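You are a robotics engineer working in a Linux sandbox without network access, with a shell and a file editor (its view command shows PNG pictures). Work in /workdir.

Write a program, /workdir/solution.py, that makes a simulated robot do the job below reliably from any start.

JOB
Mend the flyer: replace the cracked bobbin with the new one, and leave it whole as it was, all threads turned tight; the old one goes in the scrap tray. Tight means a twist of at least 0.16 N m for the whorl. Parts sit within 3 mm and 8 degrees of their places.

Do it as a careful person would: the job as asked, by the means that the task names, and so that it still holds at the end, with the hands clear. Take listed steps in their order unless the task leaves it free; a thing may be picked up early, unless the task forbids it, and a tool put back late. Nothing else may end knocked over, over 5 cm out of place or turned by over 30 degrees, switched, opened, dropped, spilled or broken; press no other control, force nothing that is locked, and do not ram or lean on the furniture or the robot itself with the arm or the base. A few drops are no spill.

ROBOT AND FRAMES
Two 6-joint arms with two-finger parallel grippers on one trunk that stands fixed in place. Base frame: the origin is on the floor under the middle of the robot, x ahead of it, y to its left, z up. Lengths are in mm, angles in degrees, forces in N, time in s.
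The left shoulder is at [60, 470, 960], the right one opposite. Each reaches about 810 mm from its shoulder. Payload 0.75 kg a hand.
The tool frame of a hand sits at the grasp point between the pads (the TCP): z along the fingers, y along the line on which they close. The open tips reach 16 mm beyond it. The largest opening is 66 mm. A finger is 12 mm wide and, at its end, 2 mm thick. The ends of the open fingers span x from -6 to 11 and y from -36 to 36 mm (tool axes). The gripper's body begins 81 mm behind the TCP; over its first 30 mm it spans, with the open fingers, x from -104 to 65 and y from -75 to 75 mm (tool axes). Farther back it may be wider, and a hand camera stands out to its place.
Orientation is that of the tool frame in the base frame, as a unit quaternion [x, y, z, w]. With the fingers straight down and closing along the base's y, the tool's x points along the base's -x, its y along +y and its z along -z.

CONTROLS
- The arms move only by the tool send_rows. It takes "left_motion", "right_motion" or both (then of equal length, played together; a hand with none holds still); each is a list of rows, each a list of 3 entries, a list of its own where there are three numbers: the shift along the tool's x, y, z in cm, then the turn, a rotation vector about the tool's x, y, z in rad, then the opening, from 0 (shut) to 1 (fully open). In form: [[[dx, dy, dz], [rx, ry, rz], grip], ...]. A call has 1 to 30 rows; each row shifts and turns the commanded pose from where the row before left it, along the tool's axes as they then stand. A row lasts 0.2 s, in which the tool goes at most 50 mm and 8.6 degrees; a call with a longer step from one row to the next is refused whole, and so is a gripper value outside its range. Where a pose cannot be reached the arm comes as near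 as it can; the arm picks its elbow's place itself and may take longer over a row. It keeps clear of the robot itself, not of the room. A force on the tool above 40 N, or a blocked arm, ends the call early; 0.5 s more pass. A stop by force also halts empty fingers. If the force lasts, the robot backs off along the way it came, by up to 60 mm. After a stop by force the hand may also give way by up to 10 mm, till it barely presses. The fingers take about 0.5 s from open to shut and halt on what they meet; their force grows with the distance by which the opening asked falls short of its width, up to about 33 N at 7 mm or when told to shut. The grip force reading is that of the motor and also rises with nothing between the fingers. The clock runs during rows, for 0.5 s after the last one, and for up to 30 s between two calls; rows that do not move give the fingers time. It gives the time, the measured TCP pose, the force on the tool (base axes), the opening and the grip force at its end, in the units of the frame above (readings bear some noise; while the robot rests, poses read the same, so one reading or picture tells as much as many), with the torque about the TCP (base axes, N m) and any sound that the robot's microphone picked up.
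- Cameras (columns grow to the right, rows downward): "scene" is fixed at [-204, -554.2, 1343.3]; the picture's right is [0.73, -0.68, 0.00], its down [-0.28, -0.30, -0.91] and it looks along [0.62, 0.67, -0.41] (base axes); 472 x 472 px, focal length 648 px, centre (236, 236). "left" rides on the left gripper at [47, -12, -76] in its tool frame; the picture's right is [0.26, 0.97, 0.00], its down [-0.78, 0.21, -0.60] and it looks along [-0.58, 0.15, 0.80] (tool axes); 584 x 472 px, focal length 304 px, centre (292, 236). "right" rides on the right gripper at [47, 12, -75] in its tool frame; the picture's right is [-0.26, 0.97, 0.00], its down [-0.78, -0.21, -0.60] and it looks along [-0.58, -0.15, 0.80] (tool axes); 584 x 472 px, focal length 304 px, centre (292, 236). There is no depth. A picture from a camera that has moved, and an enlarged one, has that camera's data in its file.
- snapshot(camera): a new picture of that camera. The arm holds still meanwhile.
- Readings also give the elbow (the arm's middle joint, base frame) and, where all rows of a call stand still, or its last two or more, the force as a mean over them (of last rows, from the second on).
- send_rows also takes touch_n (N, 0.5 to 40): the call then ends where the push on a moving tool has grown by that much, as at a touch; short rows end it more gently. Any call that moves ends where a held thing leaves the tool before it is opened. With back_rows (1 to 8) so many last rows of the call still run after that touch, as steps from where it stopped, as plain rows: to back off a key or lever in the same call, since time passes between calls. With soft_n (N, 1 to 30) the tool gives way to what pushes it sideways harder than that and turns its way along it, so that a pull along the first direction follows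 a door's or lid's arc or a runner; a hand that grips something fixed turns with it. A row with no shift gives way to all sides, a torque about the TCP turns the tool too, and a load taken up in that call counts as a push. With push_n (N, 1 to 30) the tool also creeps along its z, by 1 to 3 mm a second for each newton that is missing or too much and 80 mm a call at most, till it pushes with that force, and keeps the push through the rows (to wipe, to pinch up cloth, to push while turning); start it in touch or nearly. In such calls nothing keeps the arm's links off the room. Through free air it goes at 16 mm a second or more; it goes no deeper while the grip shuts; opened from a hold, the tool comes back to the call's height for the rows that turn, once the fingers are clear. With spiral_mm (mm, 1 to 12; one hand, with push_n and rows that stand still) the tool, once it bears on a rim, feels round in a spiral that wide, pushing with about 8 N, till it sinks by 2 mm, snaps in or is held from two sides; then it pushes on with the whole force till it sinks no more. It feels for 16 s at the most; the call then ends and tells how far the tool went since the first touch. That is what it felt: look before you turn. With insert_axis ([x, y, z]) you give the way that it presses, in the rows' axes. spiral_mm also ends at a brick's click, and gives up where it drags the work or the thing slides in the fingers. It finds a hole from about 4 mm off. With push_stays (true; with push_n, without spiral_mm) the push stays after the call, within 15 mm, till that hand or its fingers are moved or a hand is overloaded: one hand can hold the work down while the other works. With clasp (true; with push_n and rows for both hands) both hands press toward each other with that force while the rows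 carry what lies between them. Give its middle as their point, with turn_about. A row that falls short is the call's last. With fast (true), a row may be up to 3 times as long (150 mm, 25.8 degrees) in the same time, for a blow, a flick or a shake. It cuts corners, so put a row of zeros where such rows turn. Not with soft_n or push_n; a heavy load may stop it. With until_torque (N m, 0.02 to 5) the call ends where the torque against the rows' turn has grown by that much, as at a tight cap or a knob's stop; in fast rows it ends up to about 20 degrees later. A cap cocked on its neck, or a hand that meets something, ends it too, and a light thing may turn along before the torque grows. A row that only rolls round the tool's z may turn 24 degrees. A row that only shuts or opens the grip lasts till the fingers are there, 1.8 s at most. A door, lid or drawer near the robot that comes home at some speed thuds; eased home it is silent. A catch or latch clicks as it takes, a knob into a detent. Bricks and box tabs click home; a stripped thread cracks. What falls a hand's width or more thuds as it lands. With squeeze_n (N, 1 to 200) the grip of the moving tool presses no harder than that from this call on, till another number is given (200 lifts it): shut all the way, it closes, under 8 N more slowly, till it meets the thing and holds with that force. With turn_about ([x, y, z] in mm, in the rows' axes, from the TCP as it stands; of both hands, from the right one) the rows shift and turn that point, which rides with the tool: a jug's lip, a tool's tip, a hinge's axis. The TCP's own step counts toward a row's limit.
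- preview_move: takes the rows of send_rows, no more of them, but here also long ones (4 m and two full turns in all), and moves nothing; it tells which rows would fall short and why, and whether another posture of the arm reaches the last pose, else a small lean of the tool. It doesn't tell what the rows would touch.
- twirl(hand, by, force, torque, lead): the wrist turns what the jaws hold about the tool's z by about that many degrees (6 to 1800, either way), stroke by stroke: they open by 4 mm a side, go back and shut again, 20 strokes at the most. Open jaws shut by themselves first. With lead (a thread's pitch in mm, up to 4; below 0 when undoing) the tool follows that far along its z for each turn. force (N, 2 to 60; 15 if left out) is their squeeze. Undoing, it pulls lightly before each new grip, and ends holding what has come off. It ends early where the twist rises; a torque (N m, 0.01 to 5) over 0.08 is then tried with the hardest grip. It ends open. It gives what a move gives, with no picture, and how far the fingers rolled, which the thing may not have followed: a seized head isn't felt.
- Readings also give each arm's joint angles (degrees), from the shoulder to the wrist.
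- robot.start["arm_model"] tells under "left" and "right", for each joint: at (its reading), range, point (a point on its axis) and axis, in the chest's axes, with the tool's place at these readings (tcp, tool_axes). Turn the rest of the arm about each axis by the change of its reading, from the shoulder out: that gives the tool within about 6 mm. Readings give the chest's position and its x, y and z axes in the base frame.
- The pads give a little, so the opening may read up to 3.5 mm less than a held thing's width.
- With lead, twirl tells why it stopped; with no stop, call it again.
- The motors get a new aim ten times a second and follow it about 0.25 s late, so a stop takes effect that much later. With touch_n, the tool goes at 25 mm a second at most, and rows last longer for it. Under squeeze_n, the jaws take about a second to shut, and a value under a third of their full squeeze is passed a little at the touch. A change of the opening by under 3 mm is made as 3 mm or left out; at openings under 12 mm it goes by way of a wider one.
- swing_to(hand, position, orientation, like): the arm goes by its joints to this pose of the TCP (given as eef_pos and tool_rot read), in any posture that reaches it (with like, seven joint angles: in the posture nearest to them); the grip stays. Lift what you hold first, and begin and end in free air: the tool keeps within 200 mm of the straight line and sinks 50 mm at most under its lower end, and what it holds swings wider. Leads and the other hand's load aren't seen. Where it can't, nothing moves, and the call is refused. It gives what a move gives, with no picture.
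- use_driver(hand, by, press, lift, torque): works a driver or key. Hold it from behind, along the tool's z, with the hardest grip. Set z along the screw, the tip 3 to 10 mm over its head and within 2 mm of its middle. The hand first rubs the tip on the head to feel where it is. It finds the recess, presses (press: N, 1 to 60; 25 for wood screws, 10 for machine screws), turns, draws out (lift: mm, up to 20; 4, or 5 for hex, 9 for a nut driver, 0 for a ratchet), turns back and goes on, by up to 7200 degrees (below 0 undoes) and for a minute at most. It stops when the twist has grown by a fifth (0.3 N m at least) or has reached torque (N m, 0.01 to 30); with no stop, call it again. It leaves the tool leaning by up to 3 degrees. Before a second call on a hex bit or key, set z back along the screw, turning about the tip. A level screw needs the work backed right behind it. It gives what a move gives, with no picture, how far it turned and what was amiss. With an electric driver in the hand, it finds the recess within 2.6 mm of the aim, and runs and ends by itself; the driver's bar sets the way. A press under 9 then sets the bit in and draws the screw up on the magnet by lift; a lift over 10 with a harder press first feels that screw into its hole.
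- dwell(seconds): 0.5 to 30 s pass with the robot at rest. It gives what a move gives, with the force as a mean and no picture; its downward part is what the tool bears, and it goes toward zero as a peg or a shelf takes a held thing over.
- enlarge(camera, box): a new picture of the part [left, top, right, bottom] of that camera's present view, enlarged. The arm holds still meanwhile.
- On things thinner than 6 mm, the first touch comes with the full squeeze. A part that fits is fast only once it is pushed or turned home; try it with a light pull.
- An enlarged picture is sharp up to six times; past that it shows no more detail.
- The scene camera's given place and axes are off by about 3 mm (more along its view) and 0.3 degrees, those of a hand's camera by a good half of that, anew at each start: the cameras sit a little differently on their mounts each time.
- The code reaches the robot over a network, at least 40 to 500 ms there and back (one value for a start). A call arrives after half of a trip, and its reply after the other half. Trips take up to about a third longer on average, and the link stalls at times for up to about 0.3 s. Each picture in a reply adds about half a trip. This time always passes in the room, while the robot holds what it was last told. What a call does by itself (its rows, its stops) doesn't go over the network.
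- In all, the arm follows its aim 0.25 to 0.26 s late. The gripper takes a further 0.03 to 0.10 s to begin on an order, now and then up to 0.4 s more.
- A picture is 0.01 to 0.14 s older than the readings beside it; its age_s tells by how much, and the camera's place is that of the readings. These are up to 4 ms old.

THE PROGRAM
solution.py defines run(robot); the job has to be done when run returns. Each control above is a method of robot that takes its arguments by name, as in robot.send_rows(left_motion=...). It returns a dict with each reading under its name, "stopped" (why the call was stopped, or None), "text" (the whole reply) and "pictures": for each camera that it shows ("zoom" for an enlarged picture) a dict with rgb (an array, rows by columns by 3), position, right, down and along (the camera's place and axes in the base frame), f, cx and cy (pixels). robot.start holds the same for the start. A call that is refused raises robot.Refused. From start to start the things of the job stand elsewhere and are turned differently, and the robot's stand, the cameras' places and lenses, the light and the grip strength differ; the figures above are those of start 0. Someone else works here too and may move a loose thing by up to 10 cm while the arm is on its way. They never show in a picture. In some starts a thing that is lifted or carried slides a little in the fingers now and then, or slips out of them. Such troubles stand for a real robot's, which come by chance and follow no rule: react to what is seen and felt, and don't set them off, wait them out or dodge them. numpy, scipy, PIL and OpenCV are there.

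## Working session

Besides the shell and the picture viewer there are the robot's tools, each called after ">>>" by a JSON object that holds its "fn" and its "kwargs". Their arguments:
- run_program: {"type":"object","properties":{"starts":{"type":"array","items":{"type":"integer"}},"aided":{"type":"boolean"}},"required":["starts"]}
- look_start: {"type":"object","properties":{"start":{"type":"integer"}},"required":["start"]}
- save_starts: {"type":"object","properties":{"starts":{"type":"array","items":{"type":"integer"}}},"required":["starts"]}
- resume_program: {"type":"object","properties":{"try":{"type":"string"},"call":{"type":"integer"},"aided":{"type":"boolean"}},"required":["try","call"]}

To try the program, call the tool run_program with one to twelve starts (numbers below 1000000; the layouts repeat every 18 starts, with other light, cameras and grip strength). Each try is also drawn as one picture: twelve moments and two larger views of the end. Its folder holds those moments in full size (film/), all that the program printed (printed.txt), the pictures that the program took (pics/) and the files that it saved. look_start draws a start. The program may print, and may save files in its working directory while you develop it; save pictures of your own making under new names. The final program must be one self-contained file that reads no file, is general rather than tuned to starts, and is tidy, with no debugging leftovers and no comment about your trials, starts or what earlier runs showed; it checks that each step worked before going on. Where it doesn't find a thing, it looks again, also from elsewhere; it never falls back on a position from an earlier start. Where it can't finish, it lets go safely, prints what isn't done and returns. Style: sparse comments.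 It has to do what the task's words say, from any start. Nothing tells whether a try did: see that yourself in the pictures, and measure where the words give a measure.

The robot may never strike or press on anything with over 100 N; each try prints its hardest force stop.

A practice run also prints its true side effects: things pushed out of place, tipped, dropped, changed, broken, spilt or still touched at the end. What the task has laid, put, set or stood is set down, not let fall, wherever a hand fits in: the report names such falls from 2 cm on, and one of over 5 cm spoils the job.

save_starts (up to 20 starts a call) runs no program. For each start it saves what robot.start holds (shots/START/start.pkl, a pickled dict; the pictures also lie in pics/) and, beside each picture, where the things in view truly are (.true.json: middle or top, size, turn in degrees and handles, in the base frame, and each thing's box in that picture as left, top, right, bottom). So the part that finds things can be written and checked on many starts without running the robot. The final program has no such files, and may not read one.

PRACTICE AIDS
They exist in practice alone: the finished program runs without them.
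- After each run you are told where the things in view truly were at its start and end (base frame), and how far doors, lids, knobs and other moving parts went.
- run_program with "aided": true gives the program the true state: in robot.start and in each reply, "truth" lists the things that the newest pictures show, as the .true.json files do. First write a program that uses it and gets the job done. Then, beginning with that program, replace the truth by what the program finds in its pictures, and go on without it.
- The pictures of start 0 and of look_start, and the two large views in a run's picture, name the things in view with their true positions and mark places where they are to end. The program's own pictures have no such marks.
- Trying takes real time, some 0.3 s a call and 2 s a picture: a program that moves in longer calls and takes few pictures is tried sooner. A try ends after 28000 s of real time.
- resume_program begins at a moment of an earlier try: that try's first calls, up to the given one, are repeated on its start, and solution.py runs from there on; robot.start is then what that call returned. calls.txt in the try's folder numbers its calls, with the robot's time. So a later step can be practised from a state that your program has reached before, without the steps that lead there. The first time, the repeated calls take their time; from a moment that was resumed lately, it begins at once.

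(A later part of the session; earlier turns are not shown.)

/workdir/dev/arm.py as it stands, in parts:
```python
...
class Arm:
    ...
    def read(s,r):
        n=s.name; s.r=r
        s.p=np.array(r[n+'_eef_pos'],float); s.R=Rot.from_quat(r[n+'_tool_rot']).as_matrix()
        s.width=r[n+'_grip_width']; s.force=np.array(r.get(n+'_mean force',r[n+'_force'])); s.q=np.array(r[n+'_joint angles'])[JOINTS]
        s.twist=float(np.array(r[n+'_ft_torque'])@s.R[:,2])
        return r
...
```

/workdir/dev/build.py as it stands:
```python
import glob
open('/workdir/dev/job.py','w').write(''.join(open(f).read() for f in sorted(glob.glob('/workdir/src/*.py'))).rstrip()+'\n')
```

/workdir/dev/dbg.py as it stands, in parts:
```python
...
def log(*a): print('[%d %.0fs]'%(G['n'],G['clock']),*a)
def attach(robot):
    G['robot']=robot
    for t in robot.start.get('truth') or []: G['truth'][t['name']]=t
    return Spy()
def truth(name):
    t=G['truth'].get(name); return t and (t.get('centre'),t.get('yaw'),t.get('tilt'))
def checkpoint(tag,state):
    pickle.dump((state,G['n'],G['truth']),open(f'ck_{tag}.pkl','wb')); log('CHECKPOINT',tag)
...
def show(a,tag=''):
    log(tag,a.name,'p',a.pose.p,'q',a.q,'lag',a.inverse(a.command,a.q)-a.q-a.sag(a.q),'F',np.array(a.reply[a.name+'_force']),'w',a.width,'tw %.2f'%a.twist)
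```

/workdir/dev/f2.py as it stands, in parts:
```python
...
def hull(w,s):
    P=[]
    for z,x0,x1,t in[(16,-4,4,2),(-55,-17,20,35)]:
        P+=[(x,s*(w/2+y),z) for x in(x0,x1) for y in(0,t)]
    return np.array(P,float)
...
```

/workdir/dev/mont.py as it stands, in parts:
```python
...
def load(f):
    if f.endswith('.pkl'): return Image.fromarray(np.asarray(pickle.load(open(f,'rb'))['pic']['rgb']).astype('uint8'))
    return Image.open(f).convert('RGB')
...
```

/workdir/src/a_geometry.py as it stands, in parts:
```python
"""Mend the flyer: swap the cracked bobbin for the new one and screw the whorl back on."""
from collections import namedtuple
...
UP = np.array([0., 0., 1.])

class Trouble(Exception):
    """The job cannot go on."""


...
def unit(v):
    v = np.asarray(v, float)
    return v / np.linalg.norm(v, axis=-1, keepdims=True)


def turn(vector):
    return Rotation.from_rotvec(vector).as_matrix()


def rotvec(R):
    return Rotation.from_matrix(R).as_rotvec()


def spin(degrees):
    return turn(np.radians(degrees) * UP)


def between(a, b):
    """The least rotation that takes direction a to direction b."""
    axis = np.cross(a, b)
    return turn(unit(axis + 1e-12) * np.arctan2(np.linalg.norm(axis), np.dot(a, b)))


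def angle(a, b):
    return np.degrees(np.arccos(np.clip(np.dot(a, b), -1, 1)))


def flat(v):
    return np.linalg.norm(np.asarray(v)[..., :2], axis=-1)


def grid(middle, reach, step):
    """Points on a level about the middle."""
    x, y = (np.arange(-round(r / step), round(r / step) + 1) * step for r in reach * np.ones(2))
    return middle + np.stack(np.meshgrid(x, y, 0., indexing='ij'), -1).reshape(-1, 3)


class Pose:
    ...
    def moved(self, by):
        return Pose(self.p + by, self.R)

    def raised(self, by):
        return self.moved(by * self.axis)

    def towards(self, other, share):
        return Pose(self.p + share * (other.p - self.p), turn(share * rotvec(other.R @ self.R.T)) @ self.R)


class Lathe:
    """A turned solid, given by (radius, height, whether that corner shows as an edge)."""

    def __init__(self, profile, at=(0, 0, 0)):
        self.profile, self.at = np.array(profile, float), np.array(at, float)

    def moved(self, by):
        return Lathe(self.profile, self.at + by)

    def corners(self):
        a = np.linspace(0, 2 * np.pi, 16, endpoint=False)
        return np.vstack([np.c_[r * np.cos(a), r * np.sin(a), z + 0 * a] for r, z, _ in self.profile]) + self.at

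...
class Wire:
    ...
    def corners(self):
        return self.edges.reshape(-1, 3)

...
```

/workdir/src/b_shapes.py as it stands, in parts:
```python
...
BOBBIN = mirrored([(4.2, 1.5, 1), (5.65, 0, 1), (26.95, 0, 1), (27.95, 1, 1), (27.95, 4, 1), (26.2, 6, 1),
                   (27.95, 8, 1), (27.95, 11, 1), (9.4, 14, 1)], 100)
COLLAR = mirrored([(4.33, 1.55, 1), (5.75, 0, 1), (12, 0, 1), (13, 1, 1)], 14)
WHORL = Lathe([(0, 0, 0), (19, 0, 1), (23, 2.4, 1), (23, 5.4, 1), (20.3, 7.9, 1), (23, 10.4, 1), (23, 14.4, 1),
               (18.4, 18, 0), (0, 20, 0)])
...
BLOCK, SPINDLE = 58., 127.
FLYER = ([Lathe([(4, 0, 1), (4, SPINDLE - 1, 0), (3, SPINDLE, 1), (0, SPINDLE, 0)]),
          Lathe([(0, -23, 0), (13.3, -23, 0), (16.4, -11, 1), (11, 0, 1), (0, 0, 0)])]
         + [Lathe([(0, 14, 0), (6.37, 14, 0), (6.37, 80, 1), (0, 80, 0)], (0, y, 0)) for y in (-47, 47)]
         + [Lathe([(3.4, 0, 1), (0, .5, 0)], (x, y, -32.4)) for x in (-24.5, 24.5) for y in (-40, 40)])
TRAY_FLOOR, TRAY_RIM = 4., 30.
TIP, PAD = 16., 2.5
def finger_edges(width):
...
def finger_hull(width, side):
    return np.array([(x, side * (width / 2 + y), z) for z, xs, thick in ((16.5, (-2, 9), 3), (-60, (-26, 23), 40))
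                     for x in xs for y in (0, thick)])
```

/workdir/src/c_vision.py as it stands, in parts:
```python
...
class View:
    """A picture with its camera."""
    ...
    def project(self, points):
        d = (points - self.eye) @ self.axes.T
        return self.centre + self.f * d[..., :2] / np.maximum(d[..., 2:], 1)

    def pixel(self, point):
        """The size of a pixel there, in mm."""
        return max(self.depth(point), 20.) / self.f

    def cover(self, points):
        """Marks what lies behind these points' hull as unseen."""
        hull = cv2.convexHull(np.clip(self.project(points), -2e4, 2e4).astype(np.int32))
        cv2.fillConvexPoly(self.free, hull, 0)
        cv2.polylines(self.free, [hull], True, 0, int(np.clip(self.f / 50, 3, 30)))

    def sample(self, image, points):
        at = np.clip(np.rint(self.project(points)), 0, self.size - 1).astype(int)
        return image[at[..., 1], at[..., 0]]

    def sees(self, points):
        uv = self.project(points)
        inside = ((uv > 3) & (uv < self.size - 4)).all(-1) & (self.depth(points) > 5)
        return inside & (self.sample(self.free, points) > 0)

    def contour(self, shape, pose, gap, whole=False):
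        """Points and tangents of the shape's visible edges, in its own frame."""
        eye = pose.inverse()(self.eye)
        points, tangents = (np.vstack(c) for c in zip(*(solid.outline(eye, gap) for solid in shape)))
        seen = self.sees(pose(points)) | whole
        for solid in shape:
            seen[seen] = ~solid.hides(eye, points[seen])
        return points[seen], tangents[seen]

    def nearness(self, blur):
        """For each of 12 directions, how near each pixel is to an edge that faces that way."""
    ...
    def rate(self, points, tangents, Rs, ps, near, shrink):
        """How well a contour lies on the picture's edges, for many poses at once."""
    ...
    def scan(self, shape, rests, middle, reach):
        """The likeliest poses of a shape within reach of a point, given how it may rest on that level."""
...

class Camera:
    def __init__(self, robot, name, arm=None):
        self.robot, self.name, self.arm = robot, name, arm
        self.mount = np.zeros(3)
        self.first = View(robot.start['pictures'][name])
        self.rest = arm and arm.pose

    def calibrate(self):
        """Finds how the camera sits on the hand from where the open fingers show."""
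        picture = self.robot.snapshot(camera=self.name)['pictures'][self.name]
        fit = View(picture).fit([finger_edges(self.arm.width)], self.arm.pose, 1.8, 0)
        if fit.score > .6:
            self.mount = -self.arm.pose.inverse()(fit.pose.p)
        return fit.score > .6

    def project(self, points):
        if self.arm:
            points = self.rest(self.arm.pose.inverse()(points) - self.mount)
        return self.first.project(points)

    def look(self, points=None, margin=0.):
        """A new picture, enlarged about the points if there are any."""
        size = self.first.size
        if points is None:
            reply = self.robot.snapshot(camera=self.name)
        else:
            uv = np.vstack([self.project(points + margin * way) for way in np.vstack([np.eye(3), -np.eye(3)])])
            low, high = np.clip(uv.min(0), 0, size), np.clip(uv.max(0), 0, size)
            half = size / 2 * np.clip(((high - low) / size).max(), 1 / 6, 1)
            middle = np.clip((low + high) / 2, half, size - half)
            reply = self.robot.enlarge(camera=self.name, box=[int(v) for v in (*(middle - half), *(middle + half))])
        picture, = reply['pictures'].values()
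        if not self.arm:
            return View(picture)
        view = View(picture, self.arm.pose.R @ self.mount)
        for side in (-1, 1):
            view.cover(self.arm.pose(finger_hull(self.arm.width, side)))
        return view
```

```bash
cd /workdir; python3 - <<'E'
p='src/a_geometry.py'; s=open(p).read()
s=s.replace('''class Trouble(Exception):
    """The job cannot go on."""
''','''class Miss(Exception):
    """A step did not work."""
''')
open(p,'w').write(s)
p='src/c_vision.py'; s=open(p).read()
i=s.index('class Camera:')
s=s[:i]+'''class Camera:
    def __init__(self, robot, name, arm=None):
        self.robot, self.name, self.arm = robot, name, arm
        self.mount = np.zeros(3)
        self.first = View(robot.start['pictures'][name], arm.read.inverse() if arm else Pose())

    def calibrate(self):
        """Finds how the camera sits on the hand from where the open fingers show."""
        view = View(self.robot.snapshot(camera=self.name)['pictures'][self.name], self.arm.read.inverse())
        fit = view.fit([finger_edges(self.arm.width)], Pose(), 1.8, 0)
        if fit.score > .6:
            self.mount = -fit.pose.p

    def look(self, points=None, margin=0.):
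        """A new picture, enlarged about the points if there are any."""
        arm, size = self.arm, self.first.size
        place = arm.pose @ Pose(self.mount) if arm else Pose()
        if points is None:
            reply = self.robot.snapshot(camera=self.name)
        else:
            ways = margin * np.vstack([np.eye(3), -np.eye(3)])
            uv = np.vstack([self.first.project(place.inverse()(points + way)) for way in ways])
            low, high = np.clip(uv.min(0), 0, size), np.clip(uv.max(0), 0, size)
            half = size / 2 * np.clip(((high - low) / size).max(), 1 / 6, 1)
            middle = np.clip((low + high) / 2, half, size - half)
            reply = self.robot.enlarge(camera=self.name, box=[int(v) for v in (*(middle - half), *(middle + half))])
        picture, = reply['pictures'].values()
        if not arm:
            return View(picture)
        view = View(picture, place @ arm.read.inverse())
        for side in (-1, 1):
            view.cover(arm.pose(finger_hull(arm.width, side)))
        return view


'''
s=s.replace('''    def contour(self''','''    def colour(self, points):
        """Hue (degrees, red being 0), saturation and brightness at these points."""
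        rgb = np.float32(self.sample(cv2.blur(self.rgb, (3, 3)), points)) / 255
        h, s, v = cv2.cvtColor(rgb.reshape(1, -1, 3), cv2.COLOR_RGB2HSV)[0].T.reshape(3, *points.shape[:-1])
        return (h + 60) % 360 - 60, s, v

    def contour(self''')
open(p,'w').write(s)
E
cat > src/d_arm.py <<'E'
# ---------------------------------------------------------------- arms

class Arm:
    """One arm. Its readings are off by a turn about the wrist and a shift, which pose makes up for."""
    JOINTS = [0, 1, 3, 4, 5, 6]
    SIGNS = np.array([1, 1, 1, 1, 1, -1])
    LOW, HIGH = np.array([-170, -100, 11, -170, -100, -172]), np.array([170, 68, 170, 170, 124, 172])
    FRICTION = np.array([.15, .95, .42, .25, .3, .25])  # degrees by which a moving joint trails
    OPEN, WRIST, LENGTH = 66., 200., 599.

    def __init__(self, robot, name):
        self.robot, self.name = robot, name
        model, chest = robot.start['arm_model'][name], np.array(robot.start['chest position'])
        self.zero = np.array(model['at'])[self.JOINTS] * self.SIGNS
        self.points = np.array(model['point'])[self.JOINTS] + chest
        self.axes = unit(np.array(model['axis'])[self.JOINTS]) * self.SIGNS[:, None]
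        self.tool = Pose(model['tcp'] + chest, Rotation.from_matrix(np.array(model['tool_axes']).T).as_matrix())
        self.shoulder, self.error = self.points[1], Pose()
        self.note(robot.start)
        self.command, self.opening = self.forward(self.q + self.sag(self.q))[0], 1.
        self.camera = Camera(robot, name, self)
        self.load = None

    def note(self, reply):
        self.reply = reply
        self.read = Pose(reply[self.name + '_eef_pos'], Rotation.from_quat(reply[self.name + '_tool_rot']).as_matrix())
        self.q = self.inverse(self.read, np.array(reply[self.name + '_joint angles'])[self.JOINTS] * self.SIGNS)
        self.width = reply[self.name + '_grip_width']
        self.twist = float(np.array(reply[self.name + '_ft_torque']) @ self.read.axis)

    @property
    def pose(self):
        return Pose(self.read.raised(-self.WRIST).p + self.error.p, self.error.R @ self.read.R).raised(self.WRIST)

    def told(self, pose):
        """What the readings say when the tool is at that pose."""
        return Pose(pose.raised(-self.WRIST).p - self.error.p, self.error.R.T @ pose.R).raised(self.WRIST)

    def correct(self, pose):
        """Takes note that the tool is truly at that pose."""
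        self.error = Pose(pose.raised(-self.WRIST).p - self.read.raised(-self.WRIST).p, pose.R @ self.read.R.T)

    def forward(self, q):
        """The tool's pose as read, and its Jacobian (per degree)."""
        link, axes, points = Pose(), [], []
        for axis, point, Q in zip(self.axes, self.points, turn(self.axes * np.radians(q - self.zero)[:, None])):
            axes.append(link.R @ axis)
            points.append(link(point))
            link = link @ Pose(point - Q @ point, Q)
        pose = link @ self.tool
        return pose, np.radians(np.vstack([np.cross(axes, pose.p - points).T, np.transpose(axes)]))

    def inverse(self, goal, q):
        q, scale = np.array(q, float), np.array([1, 1, 1, 200, 200, 200])
        for _ in range(60):
            pose, J = self.forward(q)
            error, J = np.r_[goal.p - pose.p, rotvec(goal.R @ pose.R.T)] * scale, J * scale[:, None]
            if np.abs(error).max() < .005:
                break
            step = np.linalg.solve(J.T @ J + .003 * np.eye(6), J.T @ error)
            q += step * min(1, 10 / np.abs(step).max())
            q[2] = max(q[2], 11.6)
        return q

    def sag(self, q):
        wrist = self.forward(q)[0].raised(-self.WRIST).p
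        return np.array([0, -.0026 * flat(wrist - self.shoulder), -.45, 0, 0, 0])

    def outward(self, point):
        return unit((point - self.shoulder) * [1, 1, 0])

    def frame(self, point, tilt=0., swing=0.):
        """The pose at a point with the fingers down, tilted away from the shoulder and swung about the vertical."""
        return pointing(point, tilt, spin(swing) @ self.outward(point), UP)

    def spare(self, pose):
        """How much reach the arm has left at that pose."""
        return self.LENGTH - np.linalg.norm(self.told(pose).raised(-self.WRIST).p - self.shoulder)

    def reaches(self, pose):
        if self.spare(pose) < 0:
            return False
        q = self.inverse(self.told(pose), [self.q[0], 10, 80, 0, 70, 0])
        return bool((q > self.LOW).all() and (q < self.HIGH).all() and abs(q[3]) < 100 and q[4] > 12)

    def reachable(self, pose, point=np.zeros(3)):
        """The pose, leaned about a point of the tool as far as the arm's length demands."""
        pivot = pose(point)
        for _ in range(40):
            if self.spare(pose) > -.05:
                return pose
            way = unit(np.cross(pose.axis, pose.p - self.shoulder))
            Q = turn(way * min(.05, -self.spare(pose) / self.WRIST))
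            pose = Pose(pivot + Q @ (pose.p - pivot), Q @ pose.R)
        raise Miss(f"{np.round(pivot)} is out of the {self.name} arm's reach")

    def rows(self, goal, step=45.):
        twist = rotvec(self.command.R.T @ goal.R)
        shift = goal.p - self.command.p
        n = int(max(1, np.ceil(np.linalg.norm(shift) / step), np.ceil(np.degrees(np.linalg.norm(twist)) / 8)))
        rows = [[list(shift @ self.command.R @ turn(twist * i / n) / n / 10), list(twist / n), self.opening]
                for i in range(n)]
        self.command = goal
        return rows

    def still(self, n=1):
        return [[[0, 0, 0], [0, 0, 0], self.opening]] * n

    def play(self, rows, **options):
        """Plays rows; tells whether they ended on the torque asked for."""
        for i in range(0, len(rows), 30):
            self.note(self.robot.send_rows(**{self.name + '_motion': rows[i:i + 30]}, **options))
            why = self.reply['stopped']
            if why:
                self.command = self.read
                self.relax()
                if 'until_torque' not in options:
                    raise Miss(f'the {self.name} arm stopped: {why}')
                return True
        return False

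    def aim(self, q, lead=0.):
        """Rows that make the joints come to rest at q."""
        return self.rows(self.forward(np.clip(q + self.sag(q) + lead, self.LOW + [0, 0, 2, 0, 0, 0], self.HIGH))[0])

    def relax(self):
        self.note(self.robot.send_rows(**{self.name + '_motion': self.aim(self.q)[:30]}))

    def follow(self, path, extra=0., hold=False):
        """Goes through joint positions, leading each joint by its friction."""
        rows, last = [], self.q
        for q in path:
            rows += self.aim(q, np.sign(q - last) * (np.abs(q - last) > .04) * (self.FRICTION + extra))
            last = q
        self.play(rows + self.still(2) + ([] if hold else self.aim(last)))

    def line(self, *goals, step=25., **options):
        path, pose, q = [], self.pose, self.q
        for goal in goals:
            n = int(max(1, np.ceil(np.linalg.norm(goal.p - pose.p) / step), np.ceil(pose.angle_to(goal) / 6)))
            for i in range(n):
                q = self.inverse(self.told(self.reachable(pose.towards(goal, (i + 1) / n))), q)
                path.append(q)
            pose = goal
        self.follow(path, **options)

    def settle(self, goal, across=.6, along=2.5, point=np.zeros(3), tries=6):
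        """Brings a point of the tool to where the goal pose has it."""
        goal, extra = self.reachable(goal, point), np.zeros((2, 6))
        for attempt in range(tries + 1):
            error, turned = goal(point) - self.pose(point), self.pose.angle_to(goal)
            if flat(error) < across and abs(error[2]) < along and turned < 1.2:
                return True
            if attempt == tries:
                return False
            if flat(error) > 4 or abs(error[2]) > 8 or turned > 1:
                self.line(goal)
                continue
            J = self.forward(self.q)[1]
            J = J[:3] + self.error.R @ np.cross(J[3:].T, self.read.R @ (point + self.WRIST * UP)).T \
                - np.cross(J[3:].T, self.read.axis * self.WRIST).T
            error[2] *= abs(error[2]) > along / 2
            q, start = self.q.copy(), self.q
            q[[0, 1, 4]] += np.linalg.solve(J[:, [0, 1, 4]], error)
            side = (q > start).astype(int), np.arange(6)
            self.follow([q], extra[side])
            extra[side] += np.clip((q - self.q) * np.sign(q - start), -.3, .4)

    def swing(self, goal):
        q = self.inverse(self.told(self.reachable(goal)), self.q)
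        self.command = self.forward(q + self.sag(q))[0]
        self.note(self.robot.swing_to(hand=self.name, position=list(self.command.p),
                                      orientation=list(Rotation.from_matrix(self.command.R).as_quat())))

    def roll(self, to, step=22., **options):
        """Turns the last joint to an angle."""
        by = to - self.inverse(self.command, self.q)[5]
        n = int(max(1, np.ceil(abs(by) / step)))
        self.command = self.command @ Pose(R=spin(by))
        return self.play([[[0, 0, 0], [0, 0, np.radians(by) / n], self.opening]] * n, **options)

    def open(self, width=OPEN):
        self.opening, self.load = min(1., width / self.OPEN), None
        self.play(self.still())

    def shut(self, force):
        self.opening = 0.
        self.play(self.still(), squeeze_n=force)


E
python3 - <<'E'
p='/workdir/src/a_geometry.py'; s=open(p).read()
s=s.replace('''        return Pose(self.p + share * (other.p - self.p), turn(share * rotvec(other.R @ self.R.T)) @ self.R)
''','''        return Pose(self.p + share * (other.p - self.p), turn(share * rotvec(other.R @ self.R.T)) @ self.R)

    def angle_to(self, other):
        return np.degrees(np.linalg.norm(rotvec(other.R @ self.R.T)))


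def pointing(point, tilt, out, up):
    """A tool pose whose fingers point against up, tilted toward out."""
    c, s = np.cos(np.radians(tilt)), np.sin(np.radians(tilt))
    x, z = -c * out - s * up, s * out - c * up
    return Pose(point, np.c_[x, np.cross(z, x), z])
''')
open(p,'w').write(s)
E
cat runs/012_start3/printed.txt | cut -c1-220 | head -70; cat runs/013_start3/printed.txt | cut -c1-220 | head -50
```

```text
[1 0s] f001_1 solids 1 score 0.89 p [ 293.09  200.95 1123.97] d [ 1.69 -1.25  0.67] rot [   0.18 -179.65   -0.72]
[2 0s] f002_2 solids 1 score 0.92 p [ 278.06  -88.14 1125.49] d [ 0.26 -2.24  3.09] rot [  -0.   -179.65    0.9 ]
[3 3s] parked right p [ 302.7 -398.2 1149.3] q [ 16.52 -17.58  91.15  -0.08 106.71  -0.13] lag [-0.28 -0.67  0.46  0.08 -0.02  0.18] F [4.2 1.1 3.3] w 65.9 tw 0.03
[4 5s] hover left p [ 393.2   98.5 1045.2] q [ 48.11  30.51  48.64   0.01 100.65  -0.28] lag [-0.17  0.84 -0.04 -0.01 -0.55  0.33] F [-6.   5.4 -4.2] w 65.9 tw -0.00
[5 5s] f005_3 solids 5 score 0.61 p [429.84  76.29 834.53] d [-0.16 16.29 -3.47] rot [2.79 0.93 0.07]
[7 10s] above left p [432.3  69.4 990.1] q [ 47.57  49.56  24.96  -1.33 108.1  159.34] lag [ 0.03  0.31 -0.45  0.05  0.17  0.65] F [-4.6  5.2 -2.6] w 65.9 tw 0.02
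[8 10s] f008_4 solids 5 score 0.55 p [431.26  71.88 837.13] d [ 1.42 -4.41  2.6 ] rot [ 2.88  1.07 -0.62]
[9 13s] down left p [433.4  64.7 967.5] q [ 47.75  47.91  32.5   -1.12 101.66 159.93] lag [-0.04  0.77 -0.75 -0.1   0.71 -0.08] F [ 4.1 -5.2  2.4] w 65.9 tw 0.00
[10 13s] f010_5 solids 5 score 0.58 p [431.23  71.65 836.98] d [-0.03 -0.24 -0.15] rot [ 2.88  1.05 -0.62]
[11 15s] settled True left p [433.   65.3 964.9] q [ 47.74  48.06  32.75  -1.12 101.68 159.93] lag [-0.04  0.24 -0.24 -0.    0.08 -0.01] F [-2.8  3.7 -1.2] w 65.9 tw 0.02
[11 15s] [ -0.54   0.09 128.09]
[12 16s] shut left p [434.   65.8 963.7] q [ 47.63  48.12  32.87  -1.12 101.5  159.93] lag [ 0.07  0.18 -0.36 -0.    0.26 -0.01] F [-6.4  7.1 -3.3] w 44.9 tw -0.04
[13 20s] turned left p [433.9  65.6 964.9] q [  47.71   48.49   31.93   -1.26  102.2  -159.6 ] lag [-0.01 -0.21  0.61  0.17 -0.46 -0.4 ] F [0.  0.4 2.3] w 43.7 tw 0.06
[14 20s] ([430.0, 60.0, 964.0], -143.0, 0)
[16 26s] back left p [434.   65.2 964.7] q [ 47.67  48.43  32.07  -1.1  101.99 159.18] lag [ 0.04 -0.14  0.44 -0.02 -0.22  0.82] F [-0.4  0.  -0.8] w 59.7 tw -0.00
[16 26s] settled True left p [434.   65.2 964.7] q [ 47.67  48.43  32.07  -1.1  101.99 159.18] lag [ 0.04 -0.14  0.44 -0.02 -0.22  0.82] F [-0.4  0.  -0.8] w 59.7 tw -0.00
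[16 26s] [  0.46  -0.01 127.91]
[17 28s] shut left p [434.8  65.5 964.2] q [ 47.63  48.66  31.75  -1.22 102.14 160.08] lag [ 0.08 -0.36  0.76  0.1  -0.38 -0.08] F [-7.1  7.1 -4.8] w 44.9 tw 0.03
[18 31s] turned left p [434.1  64.9 964.8] q [  47.73   48.17   32.55   -1.23  101.55 -159.17] lag [-0.03  0.11 -0.    0.15  0.2  -0.83] F [ 1.7 -1.3  0. ] w 44.9 tw -0.00
[19 31s] ([430.0, 60.0, 965.0], 177.0, 0)
[21 37s] back left p [433.8  65.2 964.8] q [ 47.74  48.32  32.27  -1.26 101.87 159.13] lag [-0.03 -0.02  0.24  0.14 -0.11  0.87] F [0.6 0.  1.5] w 59.7 tw -0.06
[21 37s] settled True left p [433.8  65.2 964.8] q [ 47.74  48.32  32.27  -1.26 101.87 159.13] lag [-0.03 -0.02  0.24  0.14 -0.11  0.87] F [0.6 0.  1.5] w 59.7 tw -0.06
[21 37s] [  0.26  -0.01 128.01]
[22 38s] shut left p [434.1  65.9 965.2] q [ 47.62  48.24  32.35  -1.12 101.9  159.95] lag [ 0.09  0.06  0.16  0.   -0.14  0.05] F [-5.2  5.8 -1.5] w 44.5 tw -0.04
[23 42s] turned left p [434.1  65.4 966. ] q [  47.7    48.08   32.48   -1.23  101.7  -159.29] lag [ 0.    0.19  0.07  0.15  0.04 -0.71] F [ 4.1 -3.2  5.4] w 44.5 tw 0.06
[24 42s] ([430.0, 60.0, 966.0], 136.0, 0)
[26 47s] back left p [433.3  65.3 964.9] q [ 47.74  48.    32.84  -1.16 101.55 159.23] lag [-0.03  0.29 -0.34  0.05  0.21  0.78] F [ 3.1 -2.5  1.2] w 60.5 tw 0.00
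[26 47s] settled True left p [433.3  65.3 964.9] q [ 47.74  48.    32.84  -1.16 101.55 159.23] lag [-0.03  0.29 -0.34  0.05  0.21  0.78] F [ 3.1 -2.5  1.2] w 60.5 tw 0.00
[26 47s] [ -0.24   0.09 128.1 ]
[27 49s] shut left p [434.   66.  964.2] q [ 47.64  47.92  33.14  -1.18 101.33 159.79] lag [ 0.07  0.38 -0.64  0.06  0.43  0.21] F [ 6.7 -6.5  7.7] w 43.7 tw -0.08
[28 52s] turned left p [433.9  65.5 965.4] q [  47.69   48.32   32.15   -1.18  102.01 -159.12] lag [ 0.01 -0.04  0.39  0.1  -0.27 -0.88] F [ 1.  -1.4  3.9] w 43.7 tw 0.06
[29 52s] ([430.0, 60.0, 967.0], 95.0, 0)
[30 54s] pull left p [434.8  64.3 967.9] q [  47.71   52.78   23.15   -1.23  107.96 -158.87] lag [ 0.01 -2.23  2.02  0.03 -1.2  -0.19] F [-1.1 -0.2 -8.2] w 43.7 tw 0.01
[31 56s] relaxed left p [434.7  64.5 967.8] q [  47.67   52.19   24.32   -1.14  107.25 -158.87] lag [ 0.04  0.59 -1.16 -0.09  0.71  0.  ] F [ 1.6 -1.6 -1.2] w 43.7 tw 0.01
[33 60s] back left p [434.6  64.8 968.6] q [ 47.7   51.96  24.6   -1.28 107.13 159.28] lag [ 0.01  0.85 -1.51  0.01  0.86  0.73] F [ 1.5 -1.5  0.7] w 59.7 tw -0.02
[36 65s] settled True left p [434.1  64.6 967.5] q [ 47.66  48.54  31.32  -0.99 102.4  160.12] lag [ 0.03 -0.31  0.46 -0.06 -0.15 -0.04] F [-3.1  3.4 -3.3] w 59.7 tw -0.01
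[36 65s] [  0.51  -0.47 130.74]
[37 67s] shut left p [434.8  65.6 967.4] q [ 47.57  48.51  31.4   -1.09 102.41 160.  ] lag [ 0.12 -0.28  0.38  0.04 -0.16  0.08] F [ 5.1 -4.2  2.6] w 44.9 tw -0.00
[38 70s] turned left p [434.1  65.2 968.3] q [  47.67   48.32   31.58   -1.12  102.33 -159.27] lag [ 0.01 -0.11  0.23  0.1  -0.1  -0.73] F [-4.5  4.5 -0.1] w 44.9 tw -0.00
[39 70s] ([430.0, 60.0, 968.0], 55.0, 0)
[40 72s] pull left p [435.1  64.8 980.6] q [  47.65   51.     24.05   -1.23  107.33 -159.38] lag [ 0.05 -0.26  0.18  0.09 -0.05  0.18] F [ 4.1 -5.   2.2] w 44.9 tw -0.04
[40 72s] CHECKPOINT free
[41 74s] up left p [421.6  80.9 956.5] q [  47.66   58.45   15.09   -1.65  118.98 -159.88] lag [ 0.15  1.81 -1.53  0.3   1.14  0.16] F [ 2.8 -1.3  9.6] w 44.9 tw -0.05
[42 74s] ([414.0, 82.0, 954.0], 51.0, 47)
[43 74s] f043_6 solids 1 score 0.20 p [418.28  84.99 943.95] d [-1.66  1.78  0.13] rot [ 10.81  16.77 -66.02]
[44 74s] f044_7 solids 4 score 0.51 p [430.59  70.59 837.65] d [-0.63 -1.06  0.67] rot [ 2.43  1.12 -0.63]
[44 74s] CHECKPOINT up
[41 74s] up left p [435.   62.8 992.1] q [  47.83   47.29   28.85   -1.31  103.43 -160.01] lag [-0.01 -0.61 -0.15  0.08  0.29 -0.05] F [ 7.3 -9.2  2.3] w 44.9 tw -0.01
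[42 74s] ([431.0, 58.0, 992.0], 55.0, 3)
[43 74s] f043_1 solids 1 score 0.81 p [434.61  63.08 979.92] d [-0.67  0.15  0.82] rot [  1.3   -0.23 -67.48]
[43 74s] in hand [-0.39  0.54 12.17] [ 0.01 -0.   -1.  ]
[46 83s] over spot left p [346.3 213.6 840.3] q [ 42.53  19.47 108.24  -1.6   54.97  -1.71] lag [ 0.04 -0.19  0.4  -0.15 -0.11 -0.02] F [ 2.4 -1.4 -0.6] w 44.9 tw 0.01
[48 83s] f048_2 solids 1 score 0.83 p [347.27 213.61 828.45] d [ 0.54 -0.71  0.31] rot [  1.52  -2.87 138.23]
[48 83s] in hand [-1.25  0.38 11.82] [ 0.01 -0.01 -1.  ]
[49 86s] lower 30 left p [345.1 214.6 810.5] q [ 42.58  22.96 109.71  -1.78  50.16  -1.88] lag [-0.01 -0.01  0.14 -0.08 -0.18 -0.04] F [-1.9  1.4 -1.2] w 44.9 tw -0.02
[50 87s] lower 22 left p [345.8 214.  802. ] q [ 42.58  24.19 109.73  -1.82  48.91  -1.79] lag [-0.   -0.19  0.36 -0.07 -0.21 -0.19] F [ 0.3 -1.1 -0.9] w 44.9 tw 0.00
[51 89s] lower 16 left p [344.9 215.  795.9] q [ 42.56  24.82 110.21  -1.86  47.8   -1.81] lag [ 0.02 -0.03  0.02 -0.07 -0.04 -0.2 ] F [-2.4  2.5 -0.8] w 44.9 tw -0.02
[52 90s] lower 10 left p [346.8 213.3 795.1] q [ 42.53  25.02 110.04  -1.82  47.26  -1.66] lag [ 0.04  0.59  0.32 -0.14 -0.44 -0.4 ] F [-3.8  1.7 11.8] w 44.9 tw 0.13
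[53 92s] lower 4 left p [347.2 213.  795.2] q [ 42.57  24.97 110.1   -1.94  47.04  -1.43] lag [ 0.    1.46  0.35 -0.04 -1.13 -0.68] F [-8.6  8.7 21.1] w 44.9 tw 0.30
[54 92s] ([345.0, 206.0, 794.0], -99.0, 1)
[56 94s] opened left p [348.1 213.3 795.6] q [ 42.5   25.   109.94  -2.09  47.21  -1.46] lag [ 0.07 -0.03  0.16  0.14 -0.17  0.03] F [-0.5  0.4 -0.2] w 65.9 tw 0.04
[57 96s] off left p [348.  212.3 834.8] q [ 42.53  20.04 108.61  -1.7   53.3   -0.97] lag [-0.03 -0.08 -0.05 -0.21  0.33 -0.2 ] F [-0.3 -1.2 -0.2] w 65.9 tw 0.00
[58 96s] f058_3 solids 1 score 0.81 p [346.82 215.01 778.86] d [ 1.82  0.01 -1.14] rot [ 2.76  0.99 -0.  ]
[58 96s] ([345.0, 206.0, 790.0], -98.0, 0)
[58 96s] CHECKPOINT parked
[59 101s] above left p [ 434.6   63.9 1000.6] q [ 47.75  46.84  28.04  -1.23 104.2    0.04] lag [ 0.06  0.16  0.45 -0.01 -0.22 -0.09] F [-2.5  2.4 -1.1] w 65.9 tw -0.04
[62 101s] f062_4 solids 4 score 0.57 p [431.09  74.26 836.48] d [-0.14  2.62 -0.49] rot [ 2.81  0.95 -0.56]
[64 106s] near left p [434.3  67.2 961.8] q [ 47.57  47.54  34.32  -1.32 100.65  -0.14] lag [-0.01  0.77 -1.14  0.08  0.62 -0.04] F [-3.6  3.9 -2.6] w 47.6 tw 0.01
[65 106s] f065_5 solids 4 score 0.54 p [431.63  72.62 836.88] d [ 0.54 -1.65  0.4 ] rot [ 2.8   0.93 -0.67]
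[67 110s] at collar left p [434.6  65.3 954.1] q [ 47.69  48.23  34.52  -1.32 100.02  -0.27] lag [-0.07  0.25 -0.39  0.13  0.14  0.04] F [-4.9  5.4 -2.9] w 47.6 tw -0.02
[67 110s] [  1.11  -1.55 117.47]
[68 112s] shut left p [434.7  64.5 957.9] q [ 47.66  48.21  33.81  -1.1  100.4   -0.26] lag [-0.04  0.27  0.32 -0.09 -0.24  0.03] F [-8.3  7.7 -3.5] w 25.0 tw -0.04
[70 114s] up left p [435.2  64.7 992.7] q [ 47.64  47.34  28.64  -1.22 103.97  -0.02] lag [ 0.1  -0.34 -0.13 -0.07  0.24 -0.03] F [ 6.  -6.7  2.8] w 25.0 tw -0.02
[71 114s] f071_6 solids 1 score 0.48 p [435.39  65.84 973.36] d [ 1.29 -0.52 -3.34] rot [ -2.83  -0.48 132.71]
[71 114s] in hand [ 0.75  0.52 19.35] [ 0.03 -0.   -1.  ]
[72 114s] ([431.0, 60.0, 984.0], -90.0, 3)
[73 119s] over spot left p [391.3 270.5 819.6] q [ 32.17  22.02 109.03  -2.75  51.11  -2.68] lag [ 0.04 -0.07  0.02  0.32  0.25  0.2 ] F [ 0.4  0.  -0.9] w 25.0 tw 0.03
[74 121s] down left p [392.1 267.9 795.7] q [ 32.25  25.15 109.63  -2.45  46.92  -2.7 ] lag [-0.05  0.97  0.3  -0.16 -0.61 -0.07] F [-5.6  2.1 16.6] w 25.0 tw 0.08
[79 127s] f079_7 solids 1 score 0.63 p [389.25 270.95 778.69] d [-0.75  0.95 -1.31] rot [ 2.07  1.27 -0.01]
[79 127s] ([389.0, 263.0, 787.0], -73.0, 0)
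[80 127s] CHECKPOINT collar
```

```bash
cd /workdir; python3 - <<'E'
p='src/d_arm.py'; s=open(p).read()
s=s.replace('''            error, turned = goal(point) - self.pose(point), self.pose.angle_to(goal)
''','''            error, turned = self.told(goal)(point) - self.read(point), self.pose.angle_to(goal)
''')
s=s.replace('''            J = J[:3] + self.error.R @ np.cross(J[3:].T, self.read.R @ (point + self.WRIST * UP)).T \\
                - np.cross(J[3:].T, self.read.axis * self.WRIST).T
''','''            J = J[:3] + np.cross(J[3:].T, self.read.R @ point).T
''')
s=s.replace("self.load = None\n\n    def note","self.load, self.grip = None, None\n\n    def note")
open(p,'w').write(s)
p='src/b_shapes.py'; s=open(p).read()
s=s.rstrip()+'''


def hand_points(width):
    """Points on the fingers, the gripper's body and the camera."""
    fingers = [(1 - t) * hull[:4] + t * hull[4:] for hull in (finger_hull(width, -1), finger_hull(width, 1))
               for t in np.linspace(0, 1, 5)]
    body = [grid(np.array([-20, 0, z]), np.array([85, 75]), 25) * [1.12, 1, 1] for z in (-81, -111)]
    return np.vstack(fingers + body + [grid(np.array([60, 0, -65]), 25, 25)])


'''
open(p,'w').write(s)
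E
cat > src/e_job.py <<'E'
# ---------------------------------------------------------------- the job

BENCH, BENCH_REACH = np.array([480., 0., 780.]), np.array([200., 480.])


class Part:
    def __init__(self, name, solid, seat, hold, squeeze, tilts):
        self.name, self.solid, self.seat, self.hold, self.squeeze, self.tilts = name, solid, seat, hold, squeeze, tilts
        self.radius, self.height = solid.profile[:, :2].max(0)
        self.pose = None


class Job:
    def __init__(self, robot):
        self.scene = Camera(robot, 'scene')
        self.arms = [Arm(robot, 'left'), Arm(robot, 'right')]
        self.old = Part('cracked bobbin', BOBBIN, 0., 94., 20, (30, 40, 50))
        self.new = Part('new bobbin', BOBBIN, 0., 94., 20, (30, 40, 50))
        self.collar = Part('collar', COLLAR, 100., 18., 12, (0,))
        self.whorl = Part('whorl', WHORL, 114.5, 18., 20, (0,))
        self.parts = [self.old, self.new, self.collar, self.whorl]
        self.stack = [self.old, self.collar, self.whorl]
        self.flyer, self.table, self.tray = None, BENCH[2], None
        self.registered = set()

    # ---- moving about

    def other(self, arm):
        return self.arms[arm is self.arms[0]]

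    def home(self, arm):
        return arm.frame(arm.shoulder + [240, -np.sign(arm.shoulder[1]) * 70, 170])

    def travel(self, arm, goal):
        """Goes up, across above everything, and down."""
        def high(pose):
            lowest = pose(hand_points(arm.width))[:, 2].min()
            if arm.load:
                lowest = min(lowest, (pose @ arm.grip)(arm.load.solid.corners())[:, 2].min())
            return pose.moved(UP * max(0., self.table + BLOCK + SPINDLE + 30 - lowest))

        start, end = high(arm.pose), high(goal)
        if flat(goal.p - arm.pose.p) < 30 and arm.pose.angle_to(goal) < 15 and goal.p[2] > arm.pose.p[2] - 100:
            return arm.line(goal)
        path = [pose for pose, was in ((start, arm.pose), (end, goal)) if pose.p[2] > was.p[2] + 1]
        arm.line(*path, goal, step=25. if arm.load else 40.)

    def retire(self, arm):
        if not arm.load and np.linalg.norm(self.home(arm).p - arm.pose.p) > 40:
            self.travel(arm, self.home(arm))

    def watch(self, arm, point, swing=0.):
        """Puts an empty hand where it sees a point on the table from above."""
        back = np.clip(flat(point - arm.shoulder) - 280, 0, 240)
        tilt = np.degrees(np.arctan2(back + 65, 310)) - 15
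        place = np.r_[point[:2], self.table + 260] - back * spin(swing) @ arm.outward(point)
        pose = pointing(place, tilt, spin(swing) @ arm.outward(point), UP)
        if not arm.reaches(pose):
            return False
        other = self.other(arm)
        self.retire(other)
        if flat(other.pose.p - place) < 220:
            return False
        self.travel(arm, pose)
        return True

    def observe(self, arm):
        """Puts an empty hand where it sees the flyer from the side."""
        self.travel(arm, arm.frame(self.flyer.p - 170 * arm.outward(self.flyer.p) + 140 * UP, 40))
        self.register(arm)

    def clearance(self, poses, but=None):
        """The least gap between an open hand at each pose and the things on the table."""
        posts = [(self.flyer.p + z * UP, r) for r, z in ((62, -33), (54, 80), (28 if self.stack else 4, 135))]
        if but in self.stack:
            posts = posts[:1]
        if self.tray is not None and but is not self.old:
            posts.append((self.tray + TRAY_RIM * UP, 80))
        for part in self.parts:
            if part.pose and part is not but and part not in self.stack:
                points = part.pose(part.solid.corners())
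                middle = points.mean(0)
                posts.append((np.r_[middle[:2], points[:, 2].max()], flat(points - middle).max()))
        hand = hand_points(Arm.OPEN)
        points = np.array([pose(hand) for pose in poses])
        return np.min([np.maximum(flat(points - top) - r, points[..., 2] - top[2]).min(1) for top, r in posts], 0)

    # ---- looking

    def look(self, camera, points=None, margin=0., but=None):
        view = camera.look(points, margin)
        arm = camera.arm
        if arm and arm.load and arm.load is not but:
            view.cover((arm.pose @ arm.grip)(arm.load.solid.corners()))
        return view

    def cameras(self, point, first=None):
        """Cameras that may show a point; empty hands move to see it from new sides."""
        if first:
            yield first.camera
        yield self.scene
        for swing in (0, 35, -35):
            for arm in sorted(self.arms, key=lambda arm: flat(arm.shoulder - point)):
                if not arm.load and self.watch(arm, point, swing):
                    yield arm.camera

    def assembly(self):
        return FLYER + [part.solid.moved(part.seat * UP) for part in self.stack]

    def find_flyer(self):
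        shape = self.assembly()
        turned = [solid for solid in shape if flat(solid.at) == 0]
        for camera in self.cameras(BENCH):
            tilt = 3. if camera.arm else 0.
            for guess, _ in camera.look().scan(turned, [Pose(BLOCK * UP)], BENCH, BENCH_REACH)[:3]:
                view = camera.look(guess(corners(shape)), 15)
                pose = view.fit(turned, guess, 12, tilt).pose
                points, tangents = view.contour(shape, pose, 2., True)
                yaws = pose.R @ turn(np.radians(np.arange(0, 180, 3))[:, None] * UP)
                rates = [view.rate(*view.contour(shape, Pose(pose.p, R), 2., True), R[None], pose.p[None], *maps)
                         for maps in [view.nearness(1.5 / view.pixel(pose.p))] for R in yaws]
                pose, score = view.fit(shape, Pose(pose.p, yaws[np.argmax(rates)]), 2, tilt, 3)
                if score > .42:
                    self.flyer = Pose(pose.p, between(pose.axis, UP) @ pose.R)
                    self.table = pose.p[2] - BLOCK
                    return
        raise Miss('the flyer is not in sight')

    def register(self, arm):
        """Corrects an arm's readings by how it sees the flyer."""
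        shape = self.assembly()
        slacks = [(3., 1.2, 1.), (8., 3., 3.), (13., 4., 4.)][arm not in self.registered:]
        for shift, tilt, yaw in slacks:
            view = self.look(arm.camera, self.flyer(corners(shape)), 3 * shift)
            pose, score = view.fit(shape, self.flyer, shift, tilt, yaw, arm.pose.p)
            if score > .42:
                arm.correct(self.flyer @ pose.inverse() @ arm.pose)
                self.registered.add(arm)
                return
        raise Miss('the flyer does not look as expected')

    def sight(self, part, camera, guess, shift, tilt=0.):
        """The part's pose if it shows near the guess."""
        view = self.look(camera, guess(part.solid.corners()), 2.5 * shift + 2, part)
        pose, score = view.fit([part.solid], guess, shift, tilt)
        return pose if score > .42 else None

    def find(self, part, first=None):
        """Finds a loose part, where it was last or anywhere on the bench."""
        known = part.pose is not None
        middle = np.r_[(part.pose.p if known else self.flyer.p)[:2], self.table]
        others = [p.pose.p for p in self.parts if p.pose and p is not part] + [self.flyer.p]
        for reach in (160, 400)[not known:]:
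            for camera in self.cameras(middle, first):
                guesses = self.look(camera).scan([part.solid], [Pose()], middle, reach)
                for guess in [g for g, _ in guesses if flat(g.p - others).min() > 25][:3]:
                    pose = self.sight(part, camera, guess, 7, 1.5 if camera.arm else 0.)
                    if pose and abs(pose.p[2] - self.table) < 15:
                        part.pose = Pose(pose.p)
                        return
        raise Miss(f'the {part.name} is not in sight')

    def find_tray(self):
        """The middle of the largest circle that the green tray surely covers."""
        middle = np.r_[(self.flyer.p if self.tray is None else self.tray)[:2], self.table]
        for camera in self.cameras(middle):
            view, points = self.look(camera), grid(middle, 400, 4)
            green = np.ones(len(points), bool)
            for z in (TRAY_FLOOR, TRAY_RIM - 2):
                hue, saturation, _ = view.colour(points + z * UP)
                green &= (abs(hue - 145) < 45) & (saturation > .1) & view.sees(points + z * UP)
            green = cv2.morphologyEx(np.uint8(green).reshape(201, 201), cv2.MORPH_CLOSE, np.ones((3, 3)))
            room = 4 * cv2.distanceTransform(np.pad(green, 1), cv2.DIST_L2, 5)[1:-1, 1:-1].ravel()
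            if room.max() > 46:
                self.tray = points[room > room.max() - 5].mean(0)
                return
        raise Miss('the scrap tray is not in sight')

    def free_spot(self, arm, part):
        """A pose that stands the part on bare table, near the flyer and clear of everything."""
        spots = grid(np.r_[self.flyer.p[:2], self.table] - [40, 0, 0], np.array([60, 420]), 20)
        disc = grid(0, 42, 7)
        around = spots[:, None] + disc[flat(disc) < 43]
        clutter = np.ones(len(spots))
        for camera in self.cameras(self.flyer.p - 150 * arm.outward(self.flyer.p), arm):
            view = self.look(camera)
            (hue, saturation, value), seen = view.colour(around), view.sees(around)
            if seen.any():
                wood = seen & (abs(hue - np.median(hue[seen])) < 16) & (saturation > .06) & (saturation < .68)
                clutter = np.minimum(clutter, 1 - (wood & (value > .4 * np.median(value[seen]))).mean(1))
            poses = [self.placing(arm, spot, swing) for spot in spots[clutter < .03] for swing in (0, -40, 40)]
            poses = [pose for pose in poses if arm.spare(pose) > 25 and flat(pose.p - arm.shoulder) > 280]
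            if camera is not arm.camera and poses:
                gaps = self.clearance(poses, part)
                merit = np.minimum(gaps, 45) - [.05 * flat(pose.p - self.flyer.p)
                                                + .05 * angle(-unit(pose.R[:, 0] * [1, 1, 0]), arm.outward(pose.p))
                                                for pose in poses]
                if gaps[merit.argmax()] > 20:
                    return poses[merit.argmax()]
        raise Miss(f'there is no room for the {part.name}')

    # ---- handling

    def placing(self, arm, point, swing=0., grip=None):
        """The pose at which the held part stands upright on a point."""
        grip = grip or arm.grip
        R = arm.frame(point, angle(grip.axis, -UP), swing).R
        R = between(R @ grip.axis, UP) @ R
        return Pose(point - R @ grip.p, R)

    def grasping(self, arm, part, tilt, swing):
        pad = 0. if part is self.whorl else PAD
        return arm.frame(part.pose([0, 0, part.hold]), tilt, swing) @ Pose([-pad, 0, 0])

    def plan(self, part, points):
        """The arm and grasp that take a part, and stand it on these points, with the most room."""
        best = (0., None)
        for arm in self.arms:
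            for tilt in part.tilts:
                for swing in (0,) if part in self.stack else (0, 30, -30, 60, -60, 90, -90):
                    grasp = self.grasping(arm, part, tilt, swing)
                    poses = [self.placing(arm, point, 0, grasp.inverse() @ part.pose) for point in points]
                    gap = self.clearance([grasp, grasp.raised(-40), grasp.raised(-70)], part).min()
                    spare = min(arm.spare(pose) for pose in poses + [grasp])
                    merit = 100 + min(gap, 30) + min(spare, 20) - .1 * abs(swing) - .3 * tilt
                    if merit > best[0] and gap > 5 and spare > -25 and arm.reaches(arm.reachable(grasp).raised(-1).moved(
                            -arm.outward(grasp.p))):
                        best = merit, (arm, tilt, swing)
        if not best[1]:
            raise Miss(f'no hand can get at the {part.name}')
        return best[1]

    def close(self, arm, part):
        arm.shut(part.squeeze)
        if abs(arm.width - 2 * part.radius + 2) > 5:
            raise Miss(f'the fingers missed the {part.name}')

    def gauge(self, arm, shift=1.5, tilt=1.5):
        """Looks how the held part sits in the fingers."""
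        part = arm.load
        if arm.width < 2 * part.radius - 10:
            raise Miss(f'the {part.name} slipped out')
        guess = arm.pose @ arm.grip
        pose = self.sight(part, arm.camera, guess, shift, tilt) or self.sight(part, arm.camera, guess, 4, 7)
        if not pose:
            raise Miss(f'the {part.name} sits askew in the fingers')
        arm.grip = arm.pose.inverse() @ pose
        return pose

    def take(self, part, *points):
        """Grips a part, on the spindle or on the table, so that it can be stood on these points."""
        if part in self.stack:
            part.pose = self.flyer.raised(part.seat)
        elif not part.pose:
            self.find(part)
        arm, tilt, swing = self.plan(part, points)
        self.retire(self.other(arm))
        if arm not in self.registered:
            self.observe(arm)
        arm.open(2 * part.radius + 24)
        for back, shift in ((65, 6.), (30, 2.)):
            self.travel(arm, self.grasping(arm, part, tilt, swing).raised(-back))
            if part in self.stack:
                self.register(arm)
                continue
            pose = self.sight(part, arm.camera, part.pose, shift, 1.)
            if not pose:
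                self.find(part, arm)
                raise Miss(f'the {part.name} has moved')
            part.pose = Pose(pose([0, 0, part.height]) - part.height * UP)
        arm.settle(self.grasping(arm, part, tilt, swing), .8, 2.5)
        self.close(arm, part)
        arm.load, arm.grip = part, arm.pose.inverse() @ part.pose
        return arm

    def lift_off(self, arm):
        part = arm.load
        self.stack.remove(part)
        arm.line(arm.pose.moved(UP * (SPINDLE + 18 - part.seat)), step=10)
        self.gauge(arm)

    def stand(self, arm, pose):
        """Sets the held part down at a pose of the tool, and lets go."""
        part = arm.load
        self.travel(arm, pose.moved(30 * UP))
        self.gauge(arm)
        arm.line(pose.moved(8 * UP), pose.moved(-6 * UP), step=7, hold=True)
        arm.relax()
        part.pose = Pose((arm.pose @ arm.grip).p)
        self.release(arm)
        pose = self.sight(part, arm.camera, part.pose, 3, 1)
        if pose:
            part.pose = Pose(pose.p)

    def release(self, arm):
        arm.open(2 * arm.load.radius + 24)
        arm.line(arm.pose.raised(-45))

    def park(self, arm):
        self.stand(arm, self.free_spot(arm, arm.load))

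    def unscrew(self):
        part = self.whorl
        arm = min(self.arms, key=lambda arm: flat(arm.shoulder - self.flyer.p))
        self.retire(self.other(arm))
        self.observe(arm)
        part.pose = self.flyer.raised(part.seat)
        self.travel(arm, arm.frame(self.flyer([0, 0, 165]), 0, -160))
        self.register(arm)
        arm.line(arm.frame(self.flyer([0, 0, 140]), 0, -160))
        self.register(arm)
        for stroke in range(12):
            rise = min(1.1 * stroke, 5)
            arm.settle(arm.frame(self.flyer([0, 0, 127 + rise]), 0, -160), .8, 3)
            self.close(arm, part)
            arm.roll(-160)
            if stroke >= 3:
                before = arm.pose
                arm.line(before.moved(13 * UP), step=7)
                if arm.pose.p[2] > before.p[2] + 8:
                    arm.load, arm.grip = part, before.inverse() @ part.pose.raised(rise)
                    return arm
                arm.relax()
            arm.open(60)
            arm.roll(160)
        raise Miss('the whorl does not come off')

    def slip_on(self, arm, swing=0.):
        """Lowers the held part onto the spindle's tip."""
        part, helper = arm.load, self.other(arm)
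        above = self.flyer([0, 0, SPINDLE + 10])
        if part.solid is BOBBIN:
            self.observe(helper)
        arm.line(arm.pose.moved(40 * UP), step=15)
        self.gauge(arm)
        self.travel(arm, self.placing(arm, above + 12 * UP, swing))
        for attempt in range(6):
            pose = self.held(arm)
            if flat(pose.p - above) < .7 and abs(pose.p[2] - above[2]) < 5 and angle(pose.axis, UP) < 1.5:
                break
            Q = between(pose.axis, UP)
            arm.settle(Pose(above + Q @ (arm.pose.p - pose.p), Q @ arm.pose.R), .4, 4, arm.pose.inverse()(pose.p))
        return pose

    def held(self, arm):
        """Where the held part is, as against the flyer."""
        part = arm.load
        if part.solid is not BOBBIN:
            self.register(arm)
            return self.gauge(arm)
        pose = self.sight(part, self.other(arm).camera, arm.pose @ arm.grip, 4, 2.5)
        if not pose:
            raise Miss(f'the {part.name} is not in sight')
        arm.grip = arm.pose.inverse() @ pose
        return pose

    def survey(self):
        for arm in self.arms:
            arm.camera.calibrate()
            arm.swing(self.home(arm))
        self.find_flyer()
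        self.find(self.new)
        self.find_tray()
E
python3 dev/build.py; python3 - <<'E'
p='/workdir/dev/dbg.py'; s=open(p).read()
s=s.replace("log(tag,a.name,'p',a.pose.p,","log(tag,a.name,'p',a.pose.p,")
open(p,'w').write(s)
E
cat > solution.py <<'E'
import sys; sys.path.insert(0,'/workdir/dev')
from dbg import *
def run(robot):
    robot=attach(robot)
    J=Job(robot); J.survey(); log('flyer',J.flyer.p,'new',J.new.pose.p,'tray',J.tray)
    checkpoint('survey',J)
    arm=J.unscrew(); show(arm,'free'); log(truth('whorl')); checkpoint('free',J)
    J.lift_off(arm); J.park(arm); log('parked',J.whorl.pose.p,truth('whorl')); checkpoint('whorl',J)
    arm=J.take(J.collar); J.lift_off(arm); J.park(arm); log('parked',J.collar.pose.p,truth('leather collar')); checkpoint('collar',J)
    arm=J.take(J.old,J.flyer([0,0,145]),J.tray); J.lift_off(arm); J.find_tray(); J.stand(arm,J.placing(arm,J.tray+TRAY_FLOOR*UP)); log('tray',J.old.pose.p,truth('cracked bobbin')); checkpoint('old',J)
    arm=J.take(J.new,J.flyer([0,0,145])); checkpoint('taken',J)
    pose=J.slip_on(arm); log('aligned',J.flyer.inverse()(pose.p),pose.axis,truth('new bobbin')); checkpoint('aligned',J)
    for z in(112,80,40,-4):
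        arm.line(arm.pose.moved(J.flyer([0,0,z])-pose.p),step=8); show(arm,'down')
        pose=J.held(arm); log(z,J.flyer.inverse()(pose.p),pose.axis,truth('new bobbin'))
    arm.relax(); J.release(arm); J.stack.append(J.new); J.register(arm); log(truth('new bobbin')); checkpoint('new',J)
    arm=J.take(J.collar,J.flyer([0,0,137]))
    pose=J.slip_on(arm); log('aligned',J.flyer.inverse()(pose.p),pose.axis,truth('leather collar')); checkpoint('aligned2',J)
    for z in(116,96):
        arm.line(arm.pose.moved(J.flyer([0,0,z])-pose.p),step=6); show(arm,'down')
        pose=J.held(arm); log(z,J.flyer.inverse()(pose.p),pose.axis,truth('leather collar'))
    arm.relax(); J.release(arm); J.stack.append(J.collar); J.register(arm); log(truth('leather collar')); checkpoint('collar2',J)
    arm=J.take(J.whorl,J.flyer([0,0,137]))
    pose=J.slip_on(arm,160); log('aligned',J.flyer.inverse()(pose.p),pose.axis,truth('whorl')); checkpoint('aligned3',J)
E
```

```text
(no output)
```

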